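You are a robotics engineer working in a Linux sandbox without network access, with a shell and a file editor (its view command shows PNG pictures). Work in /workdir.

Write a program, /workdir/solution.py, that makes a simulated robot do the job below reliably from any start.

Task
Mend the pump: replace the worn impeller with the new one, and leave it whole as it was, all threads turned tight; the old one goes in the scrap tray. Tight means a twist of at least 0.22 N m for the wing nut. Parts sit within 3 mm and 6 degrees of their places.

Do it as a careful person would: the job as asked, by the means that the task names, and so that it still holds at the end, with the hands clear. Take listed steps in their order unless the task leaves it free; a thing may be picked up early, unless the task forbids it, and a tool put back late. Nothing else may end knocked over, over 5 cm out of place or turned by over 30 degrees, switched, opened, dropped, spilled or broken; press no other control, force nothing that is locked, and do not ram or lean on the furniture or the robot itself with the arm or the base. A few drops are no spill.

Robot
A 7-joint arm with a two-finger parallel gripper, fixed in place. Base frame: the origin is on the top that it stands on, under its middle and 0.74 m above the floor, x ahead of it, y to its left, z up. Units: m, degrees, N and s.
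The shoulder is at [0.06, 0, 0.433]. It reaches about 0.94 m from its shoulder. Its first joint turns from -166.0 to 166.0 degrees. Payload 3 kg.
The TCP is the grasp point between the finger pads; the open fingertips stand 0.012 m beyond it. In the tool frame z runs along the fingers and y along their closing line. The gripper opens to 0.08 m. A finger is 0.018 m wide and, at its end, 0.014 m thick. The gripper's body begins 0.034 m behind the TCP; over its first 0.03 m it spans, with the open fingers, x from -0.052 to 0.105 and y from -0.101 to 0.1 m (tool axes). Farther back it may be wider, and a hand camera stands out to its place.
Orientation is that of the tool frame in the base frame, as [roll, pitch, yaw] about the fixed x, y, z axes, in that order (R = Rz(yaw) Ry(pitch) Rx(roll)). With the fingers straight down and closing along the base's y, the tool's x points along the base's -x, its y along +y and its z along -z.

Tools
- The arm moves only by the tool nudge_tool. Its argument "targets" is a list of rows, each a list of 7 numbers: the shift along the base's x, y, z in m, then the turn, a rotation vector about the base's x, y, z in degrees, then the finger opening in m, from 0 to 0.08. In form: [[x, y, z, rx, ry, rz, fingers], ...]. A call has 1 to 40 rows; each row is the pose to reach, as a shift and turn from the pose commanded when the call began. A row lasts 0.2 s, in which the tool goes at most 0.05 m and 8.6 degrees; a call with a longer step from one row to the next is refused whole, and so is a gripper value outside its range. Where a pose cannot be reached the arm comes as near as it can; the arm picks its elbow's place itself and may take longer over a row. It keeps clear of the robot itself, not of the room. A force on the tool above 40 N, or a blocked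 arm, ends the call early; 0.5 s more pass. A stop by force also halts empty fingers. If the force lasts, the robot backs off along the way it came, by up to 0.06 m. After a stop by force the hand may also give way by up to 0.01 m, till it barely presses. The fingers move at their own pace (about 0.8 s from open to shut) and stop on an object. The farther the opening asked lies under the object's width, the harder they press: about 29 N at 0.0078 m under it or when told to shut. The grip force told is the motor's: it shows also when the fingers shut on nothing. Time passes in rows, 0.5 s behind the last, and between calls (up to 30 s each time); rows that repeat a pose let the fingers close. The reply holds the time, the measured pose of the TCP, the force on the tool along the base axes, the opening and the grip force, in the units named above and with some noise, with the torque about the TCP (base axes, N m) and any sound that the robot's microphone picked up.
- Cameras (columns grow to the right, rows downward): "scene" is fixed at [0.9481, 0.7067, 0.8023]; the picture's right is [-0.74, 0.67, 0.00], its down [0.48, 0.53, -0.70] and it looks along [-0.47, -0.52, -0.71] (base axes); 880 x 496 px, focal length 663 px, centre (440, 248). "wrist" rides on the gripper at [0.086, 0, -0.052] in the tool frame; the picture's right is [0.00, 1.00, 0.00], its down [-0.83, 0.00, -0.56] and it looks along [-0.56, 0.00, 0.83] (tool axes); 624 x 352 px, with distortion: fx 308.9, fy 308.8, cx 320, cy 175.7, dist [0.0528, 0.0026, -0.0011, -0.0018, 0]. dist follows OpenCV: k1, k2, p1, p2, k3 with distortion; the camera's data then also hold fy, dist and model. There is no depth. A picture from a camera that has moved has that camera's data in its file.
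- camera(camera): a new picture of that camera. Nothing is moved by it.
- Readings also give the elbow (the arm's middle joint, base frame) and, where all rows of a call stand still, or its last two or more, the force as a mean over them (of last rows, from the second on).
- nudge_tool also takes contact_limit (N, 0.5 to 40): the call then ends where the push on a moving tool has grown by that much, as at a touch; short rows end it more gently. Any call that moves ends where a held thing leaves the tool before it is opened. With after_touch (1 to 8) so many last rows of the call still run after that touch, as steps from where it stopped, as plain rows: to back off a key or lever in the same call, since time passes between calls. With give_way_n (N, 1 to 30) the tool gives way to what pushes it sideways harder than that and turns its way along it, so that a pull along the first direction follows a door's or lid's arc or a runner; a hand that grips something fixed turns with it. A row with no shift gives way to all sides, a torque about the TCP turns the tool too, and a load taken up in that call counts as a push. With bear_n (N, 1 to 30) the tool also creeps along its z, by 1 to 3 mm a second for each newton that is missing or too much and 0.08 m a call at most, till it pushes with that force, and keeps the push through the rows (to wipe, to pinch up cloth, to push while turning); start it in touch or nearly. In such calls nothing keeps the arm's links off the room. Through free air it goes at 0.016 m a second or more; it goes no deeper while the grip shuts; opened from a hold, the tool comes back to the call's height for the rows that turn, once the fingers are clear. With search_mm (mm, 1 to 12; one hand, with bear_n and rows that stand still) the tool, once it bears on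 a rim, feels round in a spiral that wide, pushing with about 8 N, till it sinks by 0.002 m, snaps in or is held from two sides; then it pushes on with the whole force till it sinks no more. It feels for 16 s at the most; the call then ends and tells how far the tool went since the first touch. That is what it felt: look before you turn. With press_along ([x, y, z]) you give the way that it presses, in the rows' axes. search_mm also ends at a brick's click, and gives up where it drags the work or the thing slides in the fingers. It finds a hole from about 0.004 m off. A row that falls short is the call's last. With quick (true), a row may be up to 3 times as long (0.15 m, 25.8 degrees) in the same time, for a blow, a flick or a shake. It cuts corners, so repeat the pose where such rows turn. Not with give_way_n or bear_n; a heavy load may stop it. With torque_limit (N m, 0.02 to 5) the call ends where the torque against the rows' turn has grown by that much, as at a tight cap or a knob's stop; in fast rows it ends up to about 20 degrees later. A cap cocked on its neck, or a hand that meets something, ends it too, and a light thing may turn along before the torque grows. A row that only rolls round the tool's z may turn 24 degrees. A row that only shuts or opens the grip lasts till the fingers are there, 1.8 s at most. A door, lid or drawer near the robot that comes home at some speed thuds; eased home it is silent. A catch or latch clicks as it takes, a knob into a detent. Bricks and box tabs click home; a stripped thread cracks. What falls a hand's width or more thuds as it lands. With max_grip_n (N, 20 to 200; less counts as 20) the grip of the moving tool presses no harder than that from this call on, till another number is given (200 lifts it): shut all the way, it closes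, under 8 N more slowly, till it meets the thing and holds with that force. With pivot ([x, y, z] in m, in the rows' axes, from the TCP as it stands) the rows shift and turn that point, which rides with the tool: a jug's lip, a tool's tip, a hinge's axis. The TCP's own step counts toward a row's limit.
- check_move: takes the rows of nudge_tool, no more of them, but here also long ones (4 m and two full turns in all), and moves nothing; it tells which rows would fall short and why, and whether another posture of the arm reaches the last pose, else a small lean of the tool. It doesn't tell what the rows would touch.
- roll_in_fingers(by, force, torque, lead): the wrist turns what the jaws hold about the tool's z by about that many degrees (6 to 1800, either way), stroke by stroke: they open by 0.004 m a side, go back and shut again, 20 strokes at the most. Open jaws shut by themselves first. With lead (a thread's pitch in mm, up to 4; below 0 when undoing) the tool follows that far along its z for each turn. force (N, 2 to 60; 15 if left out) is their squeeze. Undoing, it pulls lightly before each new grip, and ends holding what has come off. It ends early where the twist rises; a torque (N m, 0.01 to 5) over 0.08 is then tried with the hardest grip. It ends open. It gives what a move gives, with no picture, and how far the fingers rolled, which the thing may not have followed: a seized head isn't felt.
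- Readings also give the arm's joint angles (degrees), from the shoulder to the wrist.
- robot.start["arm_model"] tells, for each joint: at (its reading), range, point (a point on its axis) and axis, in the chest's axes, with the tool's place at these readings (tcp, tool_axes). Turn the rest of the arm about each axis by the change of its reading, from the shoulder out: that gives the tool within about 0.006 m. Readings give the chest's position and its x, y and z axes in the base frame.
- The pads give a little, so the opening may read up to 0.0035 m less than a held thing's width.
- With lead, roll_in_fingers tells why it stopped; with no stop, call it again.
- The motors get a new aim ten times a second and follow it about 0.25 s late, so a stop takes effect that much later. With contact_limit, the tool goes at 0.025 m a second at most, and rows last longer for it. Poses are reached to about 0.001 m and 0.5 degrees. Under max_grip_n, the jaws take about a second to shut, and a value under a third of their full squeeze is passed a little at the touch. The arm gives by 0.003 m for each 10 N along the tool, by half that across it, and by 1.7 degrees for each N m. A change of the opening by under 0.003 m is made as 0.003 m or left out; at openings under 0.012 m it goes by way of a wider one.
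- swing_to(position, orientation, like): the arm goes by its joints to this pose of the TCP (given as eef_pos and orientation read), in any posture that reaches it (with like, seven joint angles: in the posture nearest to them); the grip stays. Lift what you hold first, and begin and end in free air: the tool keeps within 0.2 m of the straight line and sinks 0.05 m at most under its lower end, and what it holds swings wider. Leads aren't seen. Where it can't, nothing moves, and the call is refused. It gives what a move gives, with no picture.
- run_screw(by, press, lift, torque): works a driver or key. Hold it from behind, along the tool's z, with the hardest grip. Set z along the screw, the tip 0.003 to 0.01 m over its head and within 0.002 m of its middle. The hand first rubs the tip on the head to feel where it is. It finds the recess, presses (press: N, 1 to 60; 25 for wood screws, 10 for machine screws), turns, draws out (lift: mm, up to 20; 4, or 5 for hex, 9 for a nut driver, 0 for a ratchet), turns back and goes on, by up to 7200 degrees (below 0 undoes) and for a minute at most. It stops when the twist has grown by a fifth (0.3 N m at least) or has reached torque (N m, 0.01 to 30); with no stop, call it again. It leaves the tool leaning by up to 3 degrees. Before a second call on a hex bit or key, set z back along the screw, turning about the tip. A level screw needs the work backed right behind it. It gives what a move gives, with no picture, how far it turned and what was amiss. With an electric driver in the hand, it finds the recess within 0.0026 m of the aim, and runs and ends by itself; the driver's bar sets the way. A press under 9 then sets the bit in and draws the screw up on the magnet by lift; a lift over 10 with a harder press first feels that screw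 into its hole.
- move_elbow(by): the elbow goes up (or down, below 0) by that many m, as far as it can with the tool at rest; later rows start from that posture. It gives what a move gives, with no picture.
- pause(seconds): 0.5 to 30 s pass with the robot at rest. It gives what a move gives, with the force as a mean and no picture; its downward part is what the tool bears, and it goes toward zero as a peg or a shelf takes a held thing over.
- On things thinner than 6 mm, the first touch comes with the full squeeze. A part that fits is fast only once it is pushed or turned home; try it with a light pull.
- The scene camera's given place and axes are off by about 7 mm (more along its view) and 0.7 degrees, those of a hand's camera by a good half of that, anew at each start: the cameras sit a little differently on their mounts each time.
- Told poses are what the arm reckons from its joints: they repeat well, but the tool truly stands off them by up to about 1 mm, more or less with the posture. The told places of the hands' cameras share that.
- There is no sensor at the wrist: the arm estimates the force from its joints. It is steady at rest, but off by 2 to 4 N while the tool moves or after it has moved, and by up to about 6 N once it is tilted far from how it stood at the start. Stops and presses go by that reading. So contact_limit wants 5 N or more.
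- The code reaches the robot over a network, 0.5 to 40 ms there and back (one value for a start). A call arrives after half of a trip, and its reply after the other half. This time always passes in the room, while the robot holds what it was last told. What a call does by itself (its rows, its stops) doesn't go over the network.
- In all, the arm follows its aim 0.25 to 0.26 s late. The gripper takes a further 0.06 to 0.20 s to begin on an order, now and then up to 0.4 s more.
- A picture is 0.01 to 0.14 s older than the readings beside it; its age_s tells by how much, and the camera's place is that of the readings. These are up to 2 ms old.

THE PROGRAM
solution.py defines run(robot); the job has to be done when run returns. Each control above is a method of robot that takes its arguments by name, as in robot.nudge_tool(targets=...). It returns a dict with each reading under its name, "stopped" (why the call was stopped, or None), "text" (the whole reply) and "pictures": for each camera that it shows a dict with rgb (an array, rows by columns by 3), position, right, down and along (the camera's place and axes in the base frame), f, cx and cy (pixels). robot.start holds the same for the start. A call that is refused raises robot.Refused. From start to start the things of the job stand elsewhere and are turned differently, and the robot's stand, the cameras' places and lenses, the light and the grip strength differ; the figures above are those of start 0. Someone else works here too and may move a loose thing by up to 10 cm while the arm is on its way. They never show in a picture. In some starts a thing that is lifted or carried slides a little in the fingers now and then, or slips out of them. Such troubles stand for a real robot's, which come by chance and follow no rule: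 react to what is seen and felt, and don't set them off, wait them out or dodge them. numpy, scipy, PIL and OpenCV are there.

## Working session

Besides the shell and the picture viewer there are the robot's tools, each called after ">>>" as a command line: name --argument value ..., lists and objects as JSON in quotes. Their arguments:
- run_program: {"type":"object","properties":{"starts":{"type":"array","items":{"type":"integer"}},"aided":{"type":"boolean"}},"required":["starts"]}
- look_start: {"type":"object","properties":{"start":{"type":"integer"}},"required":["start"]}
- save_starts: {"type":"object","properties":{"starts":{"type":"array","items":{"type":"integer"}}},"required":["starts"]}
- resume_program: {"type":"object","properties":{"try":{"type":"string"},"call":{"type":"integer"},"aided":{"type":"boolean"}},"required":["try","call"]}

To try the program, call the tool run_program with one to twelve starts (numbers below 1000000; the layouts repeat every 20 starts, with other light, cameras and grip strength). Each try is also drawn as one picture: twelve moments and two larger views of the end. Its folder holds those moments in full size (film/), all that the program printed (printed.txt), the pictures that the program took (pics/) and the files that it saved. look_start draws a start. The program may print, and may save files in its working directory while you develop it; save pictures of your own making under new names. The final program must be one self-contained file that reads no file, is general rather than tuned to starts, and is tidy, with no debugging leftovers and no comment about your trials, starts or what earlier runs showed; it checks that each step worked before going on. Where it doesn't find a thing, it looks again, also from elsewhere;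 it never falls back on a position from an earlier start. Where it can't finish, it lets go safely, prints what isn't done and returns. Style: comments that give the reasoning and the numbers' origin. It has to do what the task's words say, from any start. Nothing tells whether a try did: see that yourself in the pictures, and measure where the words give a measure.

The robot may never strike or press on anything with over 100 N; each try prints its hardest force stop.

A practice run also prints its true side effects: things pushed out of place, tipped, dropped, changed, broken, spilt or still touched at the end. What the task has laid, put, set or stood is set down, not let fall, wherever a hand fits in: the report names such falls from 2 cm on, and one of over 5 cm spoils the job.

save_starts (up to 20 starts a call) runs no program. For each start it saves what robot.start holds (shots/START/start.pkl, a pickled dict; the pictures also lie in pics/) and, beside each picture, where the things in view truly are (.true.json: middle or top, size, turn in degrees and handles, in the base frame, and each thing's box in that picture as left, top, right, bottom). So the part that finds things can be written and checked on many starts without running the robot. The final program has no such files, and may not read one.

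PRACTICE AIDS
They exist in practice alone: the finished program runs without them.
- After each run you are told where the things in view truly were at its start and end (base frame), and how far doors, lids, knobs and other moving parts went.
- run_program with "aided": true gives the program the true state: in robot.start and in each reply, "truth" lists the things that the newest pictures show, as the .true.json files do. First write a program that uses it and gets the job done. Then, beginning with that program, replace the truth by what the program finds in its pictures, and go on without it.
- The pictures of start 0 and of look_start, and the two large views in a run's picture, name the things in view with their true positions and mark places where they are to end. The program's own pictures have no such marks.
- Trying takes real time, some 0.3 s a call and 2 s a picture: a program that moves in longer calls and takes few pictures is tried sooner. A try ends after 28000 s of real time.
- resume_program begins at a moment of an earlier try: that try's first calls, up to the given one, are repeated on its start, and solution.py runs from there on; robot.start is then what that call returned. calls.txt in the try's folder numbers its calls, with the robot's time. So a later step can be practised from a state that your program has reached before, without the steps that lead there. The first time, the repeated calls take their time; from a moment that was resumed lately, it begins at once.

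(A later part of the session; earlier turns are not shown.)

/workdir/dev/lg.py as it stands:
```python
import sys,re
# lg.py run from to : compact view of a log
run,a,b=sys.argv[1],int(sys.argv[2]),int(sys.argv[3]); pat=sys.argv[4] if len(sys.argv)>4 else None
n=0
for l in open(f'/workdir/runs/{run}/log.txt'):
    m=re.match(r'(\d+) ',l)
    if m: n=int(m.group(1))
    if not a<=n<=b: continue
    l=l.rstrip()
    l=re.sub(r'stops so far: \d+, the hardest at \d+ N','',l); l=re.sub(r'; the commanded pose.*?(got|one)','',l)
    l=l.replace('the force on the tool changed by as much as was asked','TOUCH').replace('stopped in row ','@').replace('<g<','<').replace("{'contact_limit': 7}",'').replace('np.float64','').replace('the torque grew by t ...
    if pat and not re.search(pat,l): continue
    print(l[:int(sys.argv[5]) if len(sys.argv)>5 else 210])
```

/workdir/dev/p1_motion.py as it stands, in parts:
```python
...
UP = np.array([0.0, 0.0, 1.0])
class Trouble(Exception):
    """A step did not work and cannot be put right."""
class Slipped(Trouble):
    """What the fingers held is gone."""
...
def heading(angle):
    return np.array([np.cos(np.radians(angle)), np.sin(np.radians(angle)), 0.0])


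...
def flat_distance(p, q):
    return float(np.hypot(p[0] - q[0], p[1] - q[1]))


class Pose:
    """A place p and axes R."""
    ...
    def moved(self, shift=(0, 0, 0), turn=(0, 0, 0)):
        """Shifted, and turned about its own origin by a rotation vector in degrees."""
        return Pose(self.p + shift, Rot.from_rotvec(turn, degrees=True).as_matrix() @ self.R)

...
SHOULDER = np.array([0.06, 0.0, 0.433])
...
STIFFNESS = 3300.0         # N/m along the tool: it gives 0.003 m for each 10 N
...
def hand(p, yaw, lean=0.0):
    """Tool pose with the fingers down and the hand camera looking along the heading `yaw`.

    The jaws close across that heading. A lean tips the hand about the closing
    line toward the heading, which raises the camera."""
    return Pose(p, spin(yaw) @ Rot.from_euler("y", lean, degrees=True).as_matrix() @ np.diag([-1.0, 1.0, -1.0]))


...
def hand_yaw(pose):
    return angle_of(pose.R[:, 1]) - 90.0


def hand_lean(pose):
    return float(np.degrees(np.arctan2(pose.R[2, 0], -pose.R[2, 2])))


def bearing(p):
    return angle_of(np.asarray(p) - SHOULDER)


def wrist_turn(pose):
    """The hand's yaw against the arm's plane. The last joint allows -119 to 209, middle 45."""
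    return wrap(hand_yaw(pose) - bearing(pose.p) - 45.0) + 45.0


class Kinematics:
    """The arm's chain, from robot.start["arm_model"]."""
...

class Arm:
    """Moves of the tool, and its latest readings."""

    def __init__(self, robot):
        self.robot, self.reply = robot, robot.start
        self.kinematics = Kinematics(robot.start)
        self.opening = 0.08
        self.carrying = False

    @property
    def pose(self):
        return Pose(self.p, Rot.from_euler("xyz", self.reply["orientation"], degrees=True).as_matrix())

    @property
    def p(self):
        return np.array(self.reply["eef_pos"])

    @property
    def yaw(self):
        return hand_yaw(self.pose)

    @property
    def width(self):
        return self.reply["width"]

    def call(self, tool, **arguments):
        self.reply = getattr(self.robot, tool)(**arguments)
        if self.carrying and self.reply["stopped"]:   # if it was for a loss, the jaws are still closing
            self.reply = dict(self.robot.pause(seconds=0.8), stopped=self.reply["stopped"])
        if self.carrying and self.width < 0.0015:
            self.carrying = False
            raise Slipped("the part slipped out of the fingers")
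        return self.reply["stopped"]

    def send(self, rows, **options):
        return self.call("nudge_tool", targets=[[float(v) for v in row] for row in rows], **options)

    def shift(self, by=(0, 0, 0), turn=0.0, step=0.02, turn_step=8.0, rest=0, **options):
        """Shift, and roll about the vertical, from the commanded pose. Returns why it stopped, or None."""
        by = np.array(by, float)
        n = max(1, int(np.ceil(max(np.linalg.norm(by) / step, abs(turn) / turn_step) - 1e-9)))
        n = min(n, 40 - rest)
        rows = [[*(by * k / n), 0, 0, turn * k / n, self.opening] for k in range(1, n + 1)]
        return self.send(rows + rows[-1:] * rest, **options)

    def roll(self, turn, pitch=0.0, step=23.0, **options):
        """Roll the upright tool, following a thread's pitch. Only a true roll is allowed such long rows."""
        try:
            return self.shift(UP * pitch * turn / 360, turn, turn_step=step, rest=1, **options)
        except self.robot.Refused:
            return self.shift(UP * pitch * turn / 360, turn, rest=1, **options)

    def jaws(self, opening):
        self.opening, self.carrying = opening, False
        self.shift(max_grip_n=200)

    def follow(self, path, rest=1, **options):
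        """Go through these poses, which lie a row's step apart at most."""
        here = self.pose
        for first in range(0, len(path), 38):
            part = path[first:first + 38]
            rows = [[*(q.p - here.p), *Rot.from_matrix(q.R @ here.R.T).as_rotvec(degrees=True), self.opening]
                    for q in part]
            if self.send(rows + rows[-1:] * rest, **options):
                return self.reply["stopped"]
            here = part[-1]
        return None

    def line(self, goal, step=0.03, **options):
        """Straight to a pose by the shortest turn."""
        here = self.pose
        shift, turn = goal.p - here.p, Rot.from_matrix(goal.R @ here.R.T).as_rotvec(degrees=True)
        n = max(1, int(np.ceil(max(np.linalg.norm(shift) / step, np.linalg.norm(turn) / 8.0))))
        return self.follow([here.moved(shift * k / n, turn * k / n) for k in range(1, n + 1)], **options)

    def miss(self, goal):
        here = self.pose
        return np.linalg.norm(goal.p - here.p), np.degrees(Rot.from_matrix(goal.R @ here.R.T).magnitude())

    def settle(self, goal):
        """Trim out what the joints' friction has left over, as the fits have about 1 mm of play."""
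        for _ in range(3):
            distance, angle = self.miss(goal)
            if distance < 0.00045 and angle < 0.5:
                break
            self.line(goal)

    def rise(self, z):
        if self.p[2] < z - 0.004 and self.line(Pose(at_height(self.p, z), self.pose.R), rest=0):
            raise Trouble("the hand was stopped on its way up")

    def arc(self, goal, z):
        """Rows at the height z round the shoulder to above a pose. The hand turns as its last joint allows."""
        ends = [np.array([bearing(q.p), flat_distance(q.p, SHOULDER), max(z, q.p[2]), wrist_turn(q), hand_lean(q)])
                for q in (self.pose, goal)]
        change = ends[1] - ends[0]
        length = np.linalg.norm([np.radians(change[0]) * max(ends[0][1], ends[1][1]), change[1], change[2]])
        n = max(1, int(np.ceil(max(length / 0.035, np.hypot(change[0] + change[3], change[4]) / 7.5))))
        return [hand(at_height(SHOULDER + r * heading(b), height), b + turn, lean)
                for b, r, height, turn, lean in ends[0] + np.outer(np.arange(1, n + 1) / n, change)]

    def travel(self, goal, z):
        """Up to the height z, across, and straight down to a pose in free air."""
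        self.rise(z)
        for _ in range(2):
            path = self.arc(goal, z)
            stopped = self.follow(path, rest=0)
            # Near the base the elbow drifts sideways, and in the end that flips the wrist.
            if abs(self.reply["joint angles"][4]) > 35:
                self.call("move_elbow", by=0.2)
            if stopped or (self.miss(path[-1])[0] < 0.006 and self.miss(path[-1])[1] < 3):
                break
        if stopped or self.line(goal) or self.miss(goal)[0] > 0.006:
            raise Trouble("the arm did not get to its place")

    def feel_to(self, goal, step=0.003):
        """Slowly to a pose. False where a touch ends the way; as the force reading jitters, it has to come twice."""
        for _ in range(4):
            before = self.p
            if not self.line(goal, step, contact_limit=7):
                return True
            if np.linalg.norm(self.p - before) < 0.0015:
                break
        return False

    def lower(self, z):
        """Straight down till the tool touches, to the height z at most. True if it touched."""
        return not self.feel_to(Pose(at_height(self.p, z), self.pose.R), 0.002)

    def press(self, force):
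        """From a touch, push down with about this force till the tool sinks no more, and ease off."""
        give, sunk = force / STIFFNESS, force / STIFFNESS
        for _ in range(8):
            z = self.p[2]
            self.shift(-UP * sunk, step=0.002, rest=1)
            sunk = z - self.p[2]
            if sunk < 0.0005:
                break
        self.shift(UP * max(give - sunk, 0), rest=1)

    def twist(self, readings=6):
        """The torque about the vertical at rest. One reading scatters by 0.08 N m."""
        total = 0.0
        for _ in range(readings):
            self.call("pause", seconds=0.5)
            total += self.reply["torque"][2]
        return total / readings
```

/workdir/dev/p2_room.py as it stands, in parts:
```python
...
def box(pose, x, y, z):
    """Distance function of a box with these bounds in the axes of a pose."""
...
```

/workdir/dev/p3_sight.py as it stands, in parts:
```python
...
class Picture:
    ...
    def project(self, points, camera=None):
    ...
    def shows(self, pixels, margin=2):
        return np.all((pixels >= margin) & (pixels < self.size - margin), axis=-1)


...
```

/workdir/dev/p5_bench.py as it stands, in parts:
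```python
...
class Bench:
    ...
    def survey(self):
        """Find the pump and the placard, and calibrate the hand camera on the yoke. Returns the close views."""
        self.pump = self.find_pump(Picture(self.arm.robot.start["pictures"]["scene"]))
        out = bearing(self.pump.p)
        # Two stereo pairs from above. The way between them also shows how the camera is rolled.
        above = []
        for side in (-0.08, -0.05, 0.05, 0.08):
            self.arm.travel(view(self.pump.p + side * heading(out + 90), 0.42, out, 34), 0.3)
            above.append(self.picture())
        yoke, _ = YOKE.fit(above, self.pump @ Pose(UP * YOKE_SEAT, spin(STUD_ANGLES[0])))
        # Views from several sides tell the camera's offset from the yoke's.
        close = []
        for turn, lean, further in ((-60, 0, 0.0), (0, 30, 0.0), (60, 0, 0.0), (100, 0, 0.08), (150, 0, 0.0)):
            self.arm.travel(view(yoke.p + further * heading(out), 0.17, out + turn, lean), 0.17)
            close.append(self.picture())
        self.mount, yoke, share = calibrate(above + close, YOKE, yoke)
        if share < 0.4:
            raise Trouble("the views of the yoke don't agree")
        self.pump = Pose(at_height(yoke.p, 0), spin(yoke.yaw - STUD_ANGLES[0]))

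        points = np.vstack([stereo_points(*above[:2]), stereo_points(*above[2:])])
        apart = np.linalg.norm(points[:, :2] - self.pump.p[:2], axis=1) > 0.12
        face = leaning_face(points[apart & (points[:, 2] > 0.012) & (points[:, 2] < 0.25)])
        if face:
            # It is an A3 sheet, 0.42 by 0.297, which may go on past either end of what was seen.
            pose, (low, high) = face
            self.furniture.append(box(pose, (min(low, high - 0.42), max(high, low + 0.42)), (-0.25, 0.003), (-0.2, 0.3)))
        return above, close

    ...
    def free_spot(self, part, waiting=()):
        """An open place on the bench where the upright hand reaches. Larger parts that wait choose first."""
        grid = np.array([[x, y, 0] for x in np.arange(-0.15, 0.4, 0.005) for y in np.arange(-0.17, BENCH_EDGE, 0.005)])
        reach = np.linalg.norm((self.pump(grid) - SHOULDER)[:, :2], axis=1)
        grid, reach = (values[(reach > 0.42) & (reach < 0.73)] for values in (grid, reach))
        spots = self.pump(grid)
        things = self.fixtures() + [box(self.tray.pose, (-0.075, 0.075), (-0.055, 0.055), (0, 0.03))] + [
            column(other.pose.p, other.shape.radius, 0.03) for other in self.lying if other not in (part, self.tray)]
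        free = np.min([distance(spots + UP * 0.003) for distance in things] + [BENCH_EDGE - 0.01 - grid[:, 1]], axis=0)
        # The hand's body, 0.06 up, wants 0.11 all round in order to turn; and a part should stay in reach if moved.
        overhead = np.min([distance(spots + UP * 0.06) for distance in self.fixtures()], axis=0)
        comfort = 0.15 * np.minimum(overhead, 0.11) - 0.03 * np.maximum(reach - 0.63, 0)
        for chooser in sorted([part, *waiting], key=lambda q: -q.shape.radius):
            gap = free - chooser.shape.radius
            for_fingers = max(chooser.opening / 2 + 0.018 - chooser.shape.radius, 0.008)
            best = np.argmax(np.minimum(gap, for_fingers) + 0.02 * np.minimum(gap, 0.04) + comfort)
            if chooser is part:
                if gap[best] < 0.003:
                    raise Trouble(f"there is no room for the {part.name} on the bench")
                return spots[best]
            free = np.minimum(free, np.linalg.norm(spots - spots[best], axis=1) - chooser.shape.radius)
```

```bash
cd /workdir && cat /tmp/t3.py; echo ------; cat /tmp/t2.py; ls runs
```

```text
exec(open('/workdir/dev/lib.py').read())
for s in range(12):
    m,w,P,q,pics,ds,share=survey_of(f'011_start{s}')
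    above=pics[:4]
    points = np.vstack([stereo_points(*above[:2]), stereo_points(*above[2:])])
    apart = np.linalg.norm(points[:, :2] - P.p[:2], axis=1) > 0.12
    face = leaning_face(points[apart & (points[:, 2] > 0.012) & (points[:, 2] < 0.25)])
    L=[t for d in ds for t in d['truth'] if t['name']=='pump leaflet']
    if not face or not L: print(s,'face',bool(face),'truth',bool(L)); continue
    pose,(low,high)=face; c=pose.inverse()(L[0]['centre'])
    vis=lambda x:[int(any(p.shows(p.project(pose([x,0,z])),10) for p in above)) for z in (0.03,0.08,0.13)]
    print(s,'seen %.3f %.3f'%(low,high),'true %.3f %.3f'%(c[0]-0.21,c[0]+0.21),vis(low-0.05),vis(high+0.05),'x dir',round(wrap(pose.yaw-P.yaw)), 'centre in pump',P.inverse()(L[0]['centre']).round(2)[:2], L[0].get('size'))
------
exec(open('/workdir/dev/lib.py').read())
import time
ims=[]
for s in range(20):
    st=load(f'/workdir/shots/{s}/start.pkl')
    t=json.load(open(glob.glob(f'/workdir/shots/{s}/pics/*scene.true.json')[0])); t=t if isinstance(t,list) else t.get('things',t)
    P=true_pump(t); n=[x for x in t if x['name']=='new impeller'][0]
    b=Bench(None); b.pump=P
    b.tray.pose=P@Pose([0.33,-0.02,0]); new=impeller('n'); new.pose=Pose(at_height(n['centre'],0),spin(n['yaw'])); b.lying=[b.tray,new]
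    b.furniture.append(box(P@Pose([0,-0.148,0],Rot.from_euler('x',30,degrees=True).as_matrix()),(-0.21,0.21),(-0.25,0.003),(-0.2,0.3)))
    parts=[wing_nut('a'),wing_nut('b'),wing_nut('c'),Part('y',YOKE,opening=0.044),Part('c',CUP,opening=0.075),impeller('t')]
    im=np.full((260,360,3),255,np.uint8); f=lambda p:tuple(int(v) for v in (P.inverse()(p)[:2]*[500,-500]+[130,100]))
    cv2.rectangle(im,f(P([-0.1,-0.07,0])),f(P([0.1,0.07,0])),(0,100,200)); cv2.rectangle(im,f(P([0.255,-0.075,0])),f(P([0.405,0.035,0])),(0,200,200))
    cv2.line(im,f(P([-0.3,0.165,0])),f(P([0.5,0.165,0])),(0,0,0)); cv2.line(im,f(P([-0.21,-0.148,0])),f(P([0.21,-0.148,0])),(99,99,99))
    cv2.circle(im,f(new.pose.p),11,(255,0,0),-1)
    for k,p in enumerate(parts):
        try: p.pose=Pose(b.free_spot(p,parts[k+1:5]))
        except Trouble as e: print(s,e); continue
        b.lying.append(p); cv2.circle(im,f(p.pose.p),int(p.shape.radius*500),[(0,150,0)]*3+[(0,0,255),(0,128,255),(255,0,0)] and ([(0,150,0)]*3+[(0,0,255),(0,128,255),(255,0,0)])[k],2)
    cv2.putText(im,str(s),(5,250),0,0.6,(0,0,0)); ims.append(im)
sheet(ims,5)
002_start1
003_start1
004_start1
005_start1
006_start1
007_start1
008_start1
009_start1
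010_start0
010_start11
010_start12
010_start15
010_start18
010_start19
010_start5
010_start6
011_start0
011_start1
011_start10
011_start11
011_start2
011_start3
011_start4
011_start5
011_start6
011_start7
011_start8
011_start9
012_start0
012_start1
012_start15
013_start0
013_start1
```

```bash
cd /workdir && python /tmp/t3.py 2>&1 | tail -14; python dev/lg.py 013_start0 290 440 '>>|PIC|TOUCH' 200 | head -50
```

```text
0 seen -0.122 0.112 true -0.295 0.125 [0, 0, 0] [1, 1, 1] x dir 13 centre in pump [-0.07 -0.3 ] [0.42, 0.193, 0.265]
1 seen -0.119 0.132 true -0.143 0.277 [1, 1, 1] [1, 0, 0] x dir -2 centre in pump [ 0.13 -0.36] [0.42, 0.193, 0.265]
2 seen -0.164 0.226 true -0.180 0.240 [0, 0, 0] [0, 0, 0] x dir -7 centre in pump [ 0.01 -0.31] [0.42, 0.193, 0.265]
3 seen -0.151 0.194 true -0.197 0.223 [0, 0, 0] [1, 1, 0] x dir -2 centre in pump [ 0.04 -0.36] [0.42, 0.193, 0.265]
4 seen -0.138 0.117 true -0.290 0.130 [0, 0, 0] [1, 1, 1] x dir 4 centre in pump [-0.08 -0.28] [0.42, 0.193, 0.265]
5 seen -0.128 0.205 true -0.144 0.276 [1, 0, 0] [0, 0, 0] x dir 7 centre in pump [ 0.11 -0.32] [0.42, 0.193, 0.265]
6 seen -0.154 0.189 true -0.222 0.198 [0, 0, 0] [1, 0, 0] x dir 9 centre in pump [ 0.02 -0.32] [0.42, 0.193, 0.265]
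7 seen -0.153 0.178 true -0.207 0.213 [0, 0, 0] [1, 1, 0] x dir 4 centre in pump [ 0.02 -0.3 ] [0.42, 0.193, 0.265]
8 seen -0.157 0.206 true -0.181 0.239 [0, 0, 0] [1, 1, 0] x dir -14 centre in pump [ 0.04 -0.29] [0.42, 0.193, 0.265]
9 seen -0.130 0.126 true -0.282 0.138 [0, 0, 0] [1, 1, 1] x dir 6 centre in pump [-0.02 -0.32] [0.42, 0.193, 0.265]
10 seen -0.143 0.166 true -0.241 0.179 [0, 0, 0] [1, 1, 0] x dir 11 centre in pump [ 0.03 -0.3 ] [0.42, 0.193, 0.265]
11 seen -0.159 0.218 true -0.186 0.234 [0, 0, 0] [0, 0, 0] x dir -2 centre in pump [ 0.06 -0.24] [0.42, 0.193, 0.265]
   >> close_on ('cup', True, '[480.2, 169.8, 60.0] y-0.0', [0.2, 0.0, 27.2])
297 PIC park<take_off_cup impeller cup(675, 124, 150) y161.0 t0 clamp yoke(677, 231, 12) y-173.0 t0
299 489s feel_to<lower<set_down<park [675.9, 125.1, 27.1] y71.5 l0 F [2, -1, -3] T 0.19 w57.8 j [100, 8, 25, -65]  @11: TOUCH
301 491s feel_to<lower<set_down<park [676.0, 125.1, 27.1] y71.5 l0 F [2, -1, -2] T 0.1 w57.8 j [100, 8, 25, -65]  @3: TOUCH
308 PIC scrap_worn impeller cup(676, 125, 16) y161.0 t0 worn impelle(480, 170, 76) y180.0 t0
312 PIC scrap_worn
   >> close_on ('worn impeller', True, '[480.2, 169.8, 66.0] y-0.0', [-0.4, 0.0, 17.0])
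327 PIC scrap_worn worn impelle(819, 156, 194) y147.0 t0
330 PIC scrap_worn worn impelle(810, 148, 193) y146.0 t0
332 533s feel_to<lower<set_down<scrap_worn [810.9, 147.8, 20.9] y56.4 l-0 F [0, -1, -1] T 0.05 w44.9 j [47, 10, 51, -48]  @13: TOUCH
334 535s feel_to<lower<set_down<scrap_worn [810.2, 147.5, 21.1] y56.4 l-0 F [-1, -1, -1] T 0.05 w44.9 j [47, 10, 51, -49]  @3: TOUCH
342 PIC watch<take pump scrap(811, 150, 4) y180.0 tNone scrap tray(811, 150, 15) y180.0 t0
   >> watch ('new impeller', True, '[492.7, 63.7, 0.0] y5.9')
   >> close_on ('new impeller', False, '[492.7, 63.7, 0.0] y5.9', [-9.8, 0.0, 21.5])
353 PIC park<take<fit new impeller(489, 52, 147) y-118.0 t1
355 568s feel_to<lower<set_down<park [489.9, 49.1, 23.4] y-53.4 l24 F [1, -1, 0] T 0.04 w41.6 j [127, 52, 34, 10]  @12: TOUCH
357 570s feel_to<lower<set_down<park [489.9, 49.3, 23.3] y-53.3 l24 F [0, -1, 1] T 0.12 w41.6 j [127, 52, 34, 10]  @3: TOUCH
365 PIC watch<take new impeller(489, 51, 10) y-118.0 t0
   >> watch ('new impeller', True, '[489.1, 50.9, -0.0] y62.0')
   >> close_on ('new impeller', False, '[489.1, 50.9, -0.0] y62.0', [0.0, 0.0, 23.1])
375 PIC park<take<fit new impeller(492, 49, 148) y-95.0 t0 worn impelle(810, 148, 14) y146.0 t0
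377 597s feel_to<lower<set_down<park [490.5, 49.9, 22.8] y-38.0 l-0 F [2, -1, 1] T -0.02 w40.3 j [138, 30, 0, 20]  @12: TOUCH
379 600s feel_to<lower<set_down<park [490.5, 50.0, 22.7] y-38.0 l-0 F [2, -2, 0] T 0.07 w40.3 j [138, 30, 0, 20]  @3: TOUCH
386 PIC watch<take new impeller(493, 49, 10) y-96.0 t0
   >> watch ('new impeller', False, '[493.2, 48.4, -0.0] y84.3')
390 PIC watch<take
   >> watch ('new impeller', True, '[493.4, 48.5, -0.0] y84.3')
   >> close_on ('new impeller', True, '[493.4, 48.5, -0.0] y84.3', [-0.3, 0.0, 23.4])
398 PIC park<take<fit new impeller(490, 50, 147) y-84.0 t0
400 628s feel_to<lower<set_down<park [489.5, 49.6, 23.4] y-38.5 l-0 F [0, -1, 1] T 0.1 w43.9 j [138, 31, 0, 19]  @12: TOUCH
402 631s feel_to<lower<set_down<park [489.6, 49.6, 23.4] y-38.5 l-0 F [1, -2, 0] T 0.0 w43.9 j [138, 31, 0, 19]  @3: TOUCH
410 PIC watch<take new impeller(490, 50, 10) y-84.0 t0
   >> watch ('new impeller', True, '[489.8, 49.7, 0.0] y95.8')
   >> close_on ('new impeller', True, '[489.8, 49.7, 0.0] y95.8', [0.2, 0.0, 23.5])
419 PIC park<take<fit new impeller(489, 50, 147) y-76.0 t0
421 657s feel_to<lower<set_down<park [490.0, 49.5, 23.5] y-38.4 l-0 F [1, 0, 0] T 0.12 w44.6 j [138, 32, 0, 18]  @12: TOUCH
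423 659s feel_to<lower<set_down<park [490.0, 49.5, 23.5] y-38.3 l-0 F [1, 0, 0] T 0.12 w44.6 j [138, 32, 0, 18]  @2: TOUCH
431 PIC watch<take new impeller(490, 50, 10) y-76.0 t0
   >> watch ('new impeller', True, '[489.6, 50.3, 0.0] y103.9')
435 PIC watch<take
   >> watch ('new impeller', True, '[489.8, 49.7, 0.0] y103.8')
   >> close_on ('new impeller', True, '[489.7, 50.0, 0.0] y103.9', [-0.1, 0.0, 16.9])
```

View /workdir/start0/pics/000_scene.png

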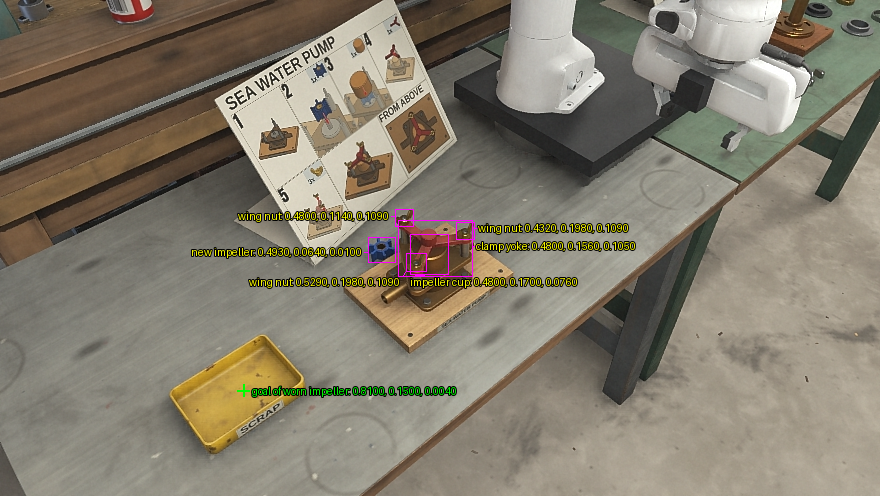

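```bash
cd /workdir/dev && mkdir -p old && cp p[1-9]_*.py old/ && python - <<'EOF'
import re
s=open('p1_motion.py').read()
a=s.index('class Arm:')
new='''class Arm:
    """Moves of the tool, and its latest readings."""

    def __init__(self, robot):
        self.robot, self.reply = robot, robot.start
        self.kinematics = Kinematics(robot.start)
        self.opening = 0.08
        self.carrying = False
        # Rows count from the commanded pose. The measured one lies some 0.0003 m off it, anew with each move,
        # which is much against the fits' play; so the commanded pose is reckoned along.
        self.aim = self.pose

    @property
    def pose(self):
        return Pose(self.p, Rot.from_euler("xyz", self.reply["orientation"], degrees=True).as_matrix())

    @property
    def p(self):
        return np.array(self.reply["eef_pos"])

    @property
    def yaw(self):
        return hand_yaw(self.pose)

    @property
    def width(self):
        return self.reply["width"]

    @property
    def twist(self):
        return self.reply["torque"][2]

    def send(self, rows, **options):
        """Run these rows. Returns why they were stopped, or None."""
        rows = np.array(rows, float)
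        self.reply = self.robot.nudge_tool(targets=rows.tolist(), **options)
        stopped, shift, turn = self.reply["stopped"], rows[-1, :3], rows[-1, 3:6]
        if stopped and "contact_limit" in options:   # it stays on the rows' line
            share = (self.p - self.aim.p) @ shift / (shift @ shift + 1e-12)
            self.aim = self.aim.moved(share * shift, share * turn)
        else:
            self.aim = self.pose if stopped or "bear_n" in options else self.aim.moved(shift, turn)
        if self.carrying and (self.width < 0.0015 or "left the tool" in (stopped or "")):
            self.carrying = False
            raise Slipped("the part slipped out of the fingers")
        return stopped

    def shift(self, by=(0, 0, 0), turn=0.0, step=0.02, turn_step=8.0, rest=0, **options):
        """Shift, and roll about the vertical, from the commanded pose."""
        by = np.array(by, float)
        n = max(1, int(np.ceil(max(np.linalg.norm(by) / step, abs(turn) / turn_step) - 1e-9)))
        n = min(n, 40 - rest)
        rows = [[*(by * k / n), 0, 0, turn * k / n, self.opening] for k in range(1, n + 1)]
        return self.send(rows + rows[-1:] * rest, **options)

    def roll(self, turn, pitch=0.0, step=23.0, **options):
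        """Roll the upright tool, following a thread's pitch. Only a true roll is allowed such long rows."""
        try:
            return self.shift(UP * pitch * turn / 360, turn, turn_step=step, rest=1, **options)
        except self.robot.Refused:
            return self.shift(UP * pitch * turn / 360, turn, rest=1, **options)

    def jaws(self, opening):
        self.opening, self.carrying = opening, False
        self.shift(max_grip_n=200)

    def miss(self, goal):
        """How far the tool is from a pose, in m; a degree counts as a millimetre."""
        here = self.pose
        return max(np.linalg.norm(goal.p - here.p), np.degrees(Rot.from_matrix(goal.R @ here.R.T).magnitude()) / 1000)

    def follow(self, path, rest=1, **options):
        """Go through these poses, which lie a row's step apart at most."""
        for first in range(0, len(path), 38):
            rows = [[*(q.p - self.aim.p), *Rot.from_matrix(q.R @ self.aim.R.T).as_rotvec(degrees=True), self.opening]
                    for q in path[first:first + 38]]
            if self.send(rows + rows[-1:] * rest, **options):
                return self.reply["stopped"]
            if not options:   # in free air the readings slowly trim the reckoning, and at once if the arm fell short
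                here, share = self.pose, 1.0 if self.miss(self.aim) > 0.003 else 0.15
                turn = Rot.from_matrix(here.R @ self.aim.R.T).as_rotvec(degrees=True)
                self.aim = self.aim.moved(share * (here.p - self.aim.p), share * turn)
        return None

    def line(self, goal, step=0.03, **options):
        """Straight to a pose by the shortest turn."""
        shift, turn = goal.p - self.aim.p, Rot.from_matrix(goal.R @ self.aim.R.T).as_rotvec(degrees=True)
        n = max(1, int(np.ceil(max(np.linalg.norm(shift) / step, np.linalg.norm(turn) / 8.0))))
        return self.follow([self.aim.moved(shift * k / n, turn * k / n) for k in range(1, n + 1)], **options)

    def at_height(self, z):
        return Pose(at_height(self.aim.p, z), self.aim.R)

    def rise(self, z):
        if self.p[2] < z - 0.004 and self.line(self.at_height(z), rest=0):
            raise Trouble("the hand was stopped on its way up")

    def arc(self, goal, z):
        """Rows at the height z round the shoulder to above a pose. The hand turns as its last joint allows."""
        ends = [np.array([bearing(q.p), flat_distance(q.p, SHOULDER), max(z, q.p[2]), wrist_turn(q), hand_lean(q)])
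                for q in (self.aim, goal)]
        change = ends[1] - ends[0]
        length = np.linalg.norm([np.radians(change[0]) * max(ends[0][1], ends[1][1]), change[1], change[2]])
        n = max(1, int(np.ceil(max(length / 0.035, np.hypot(change[0] + change[3], change[4]) / 7.5))))
        return [hand(at_height(SHOULDER + r * heading(b), height), b + turn, lean)
                for b, r, height, turn, lean in ends[0] + np.outer(np.arange(1, n + 1) / n, change)]

    def travel(self, goal, z):
        """Up to the height z, across, and straight down to a pose in free air."""
        self.rise(z)
        for _ in range(2):
            path = self.arc(goal, z)
            stopped = self.follow(path, rest=0)
            # Near the base the elbow drifts sideways, and in the end that flips the wrist.
            if abs(self.reply["joint angles"][4]) > 35:
                self.reply = self.robot.move_elbow(by=0.2)
            if stopped or self.miss(path[-1]) < 0.005:
                break
        if stopped or self.line(goal) or self.miss(goal) > 0.006:
            raise Trouble("the arm did not get to its place")

    def feel_to(self, goal, step=0.003):
        """Slowly to a pose. False where a touch ends the way; as the force reading jitters, it has to come twice."""
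        for _ in range(4):
            before = self.p
            if not self.line(goal, step, contact_limit=7):
                return True
            if np.linalg.norm(self.p - before) < 0.0015:
                break
        return False

    def lower(self, z, step=0.002):
        """Straight down till the tool touches, to the height z at most. True if it touched."""
        return not self.feel_to(self.at_height(z), step)

    def press(self, force):
        """From a touch, push down with about this force till the tool sinks no more, and ease off."""
        for _ in range(8):
            z = self.p[2]
            self.shift(UP * (z - force / STIFFNESS - self.aim.p[2]), step=0.002, rest=1)
            if z - self.p[2] < 0.0005:
                break
        self.shift(UP * (self.p[2] - self.aim.p[2]), rest=1)
'''
open('p1_motion.py','w').write(s[:a]+new)

s=open('p5_bench.py').read()
s=s.replace('''            # It is an A3 sheet, 0.42 by 0.297, which may go on past either end of what was seen.
            pose, (low, high) = face
            self.furniture.append(box(pose, (min(low, high - 0.42), max(high, low + 0.42)), (-0.25, 0.003), (-0.2, 0.3)))
''','''            # It is an A3 sheet, 0.42 by 0.297, with a blank margin. Where the pictures end it may go on.
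            pose, (low, high) = face
            ends = [end if any(q.shows(q.project(pose([end, 0, 0.08])), 12) for q in above) else furthest
                    for end, furthest in ((low - 0.05, min(low, high - 0.42)), (high + 0.05, max(high, low + 0.42)))]
            self.furniture.append(box(pose, ends, (-0.25, 0.003), (-0.2, 0.3)))
''')
s=s.replace('''        comfort = 0.15 * np.minimum(overhead, 0.11) - 0.03 * np.maximum(reach - 0.63, 0)
''','''        comfort = 0.5 * np.minimum(overhead, 0.075) + 0.1 * np.minimum(overhead, 0.11) - 0.03 * np.maximum(reach - 0.63, 0)
''')
s=s.replace("best = np.argmax(np.minimum(gap, for_fingers) + 0.02 * np.minimum(gap, 0.04) + comfort)","best = np.argmax(np.minimum(gap, for_fingers) + 0.02 * np.minimum(gap, 0.04) + comfort - (gap < 0.005))")
open('p5_bench.py','w').write(s)
EOF
sed -i 's/(-0.21,0.21),(-0.25,0.003)/(-0.25,0.25),(-0.25,0.003)/' /tmp/t2.py && cd /workdir && python /tmp/t2.py && echo ok
```

```text
ok
```

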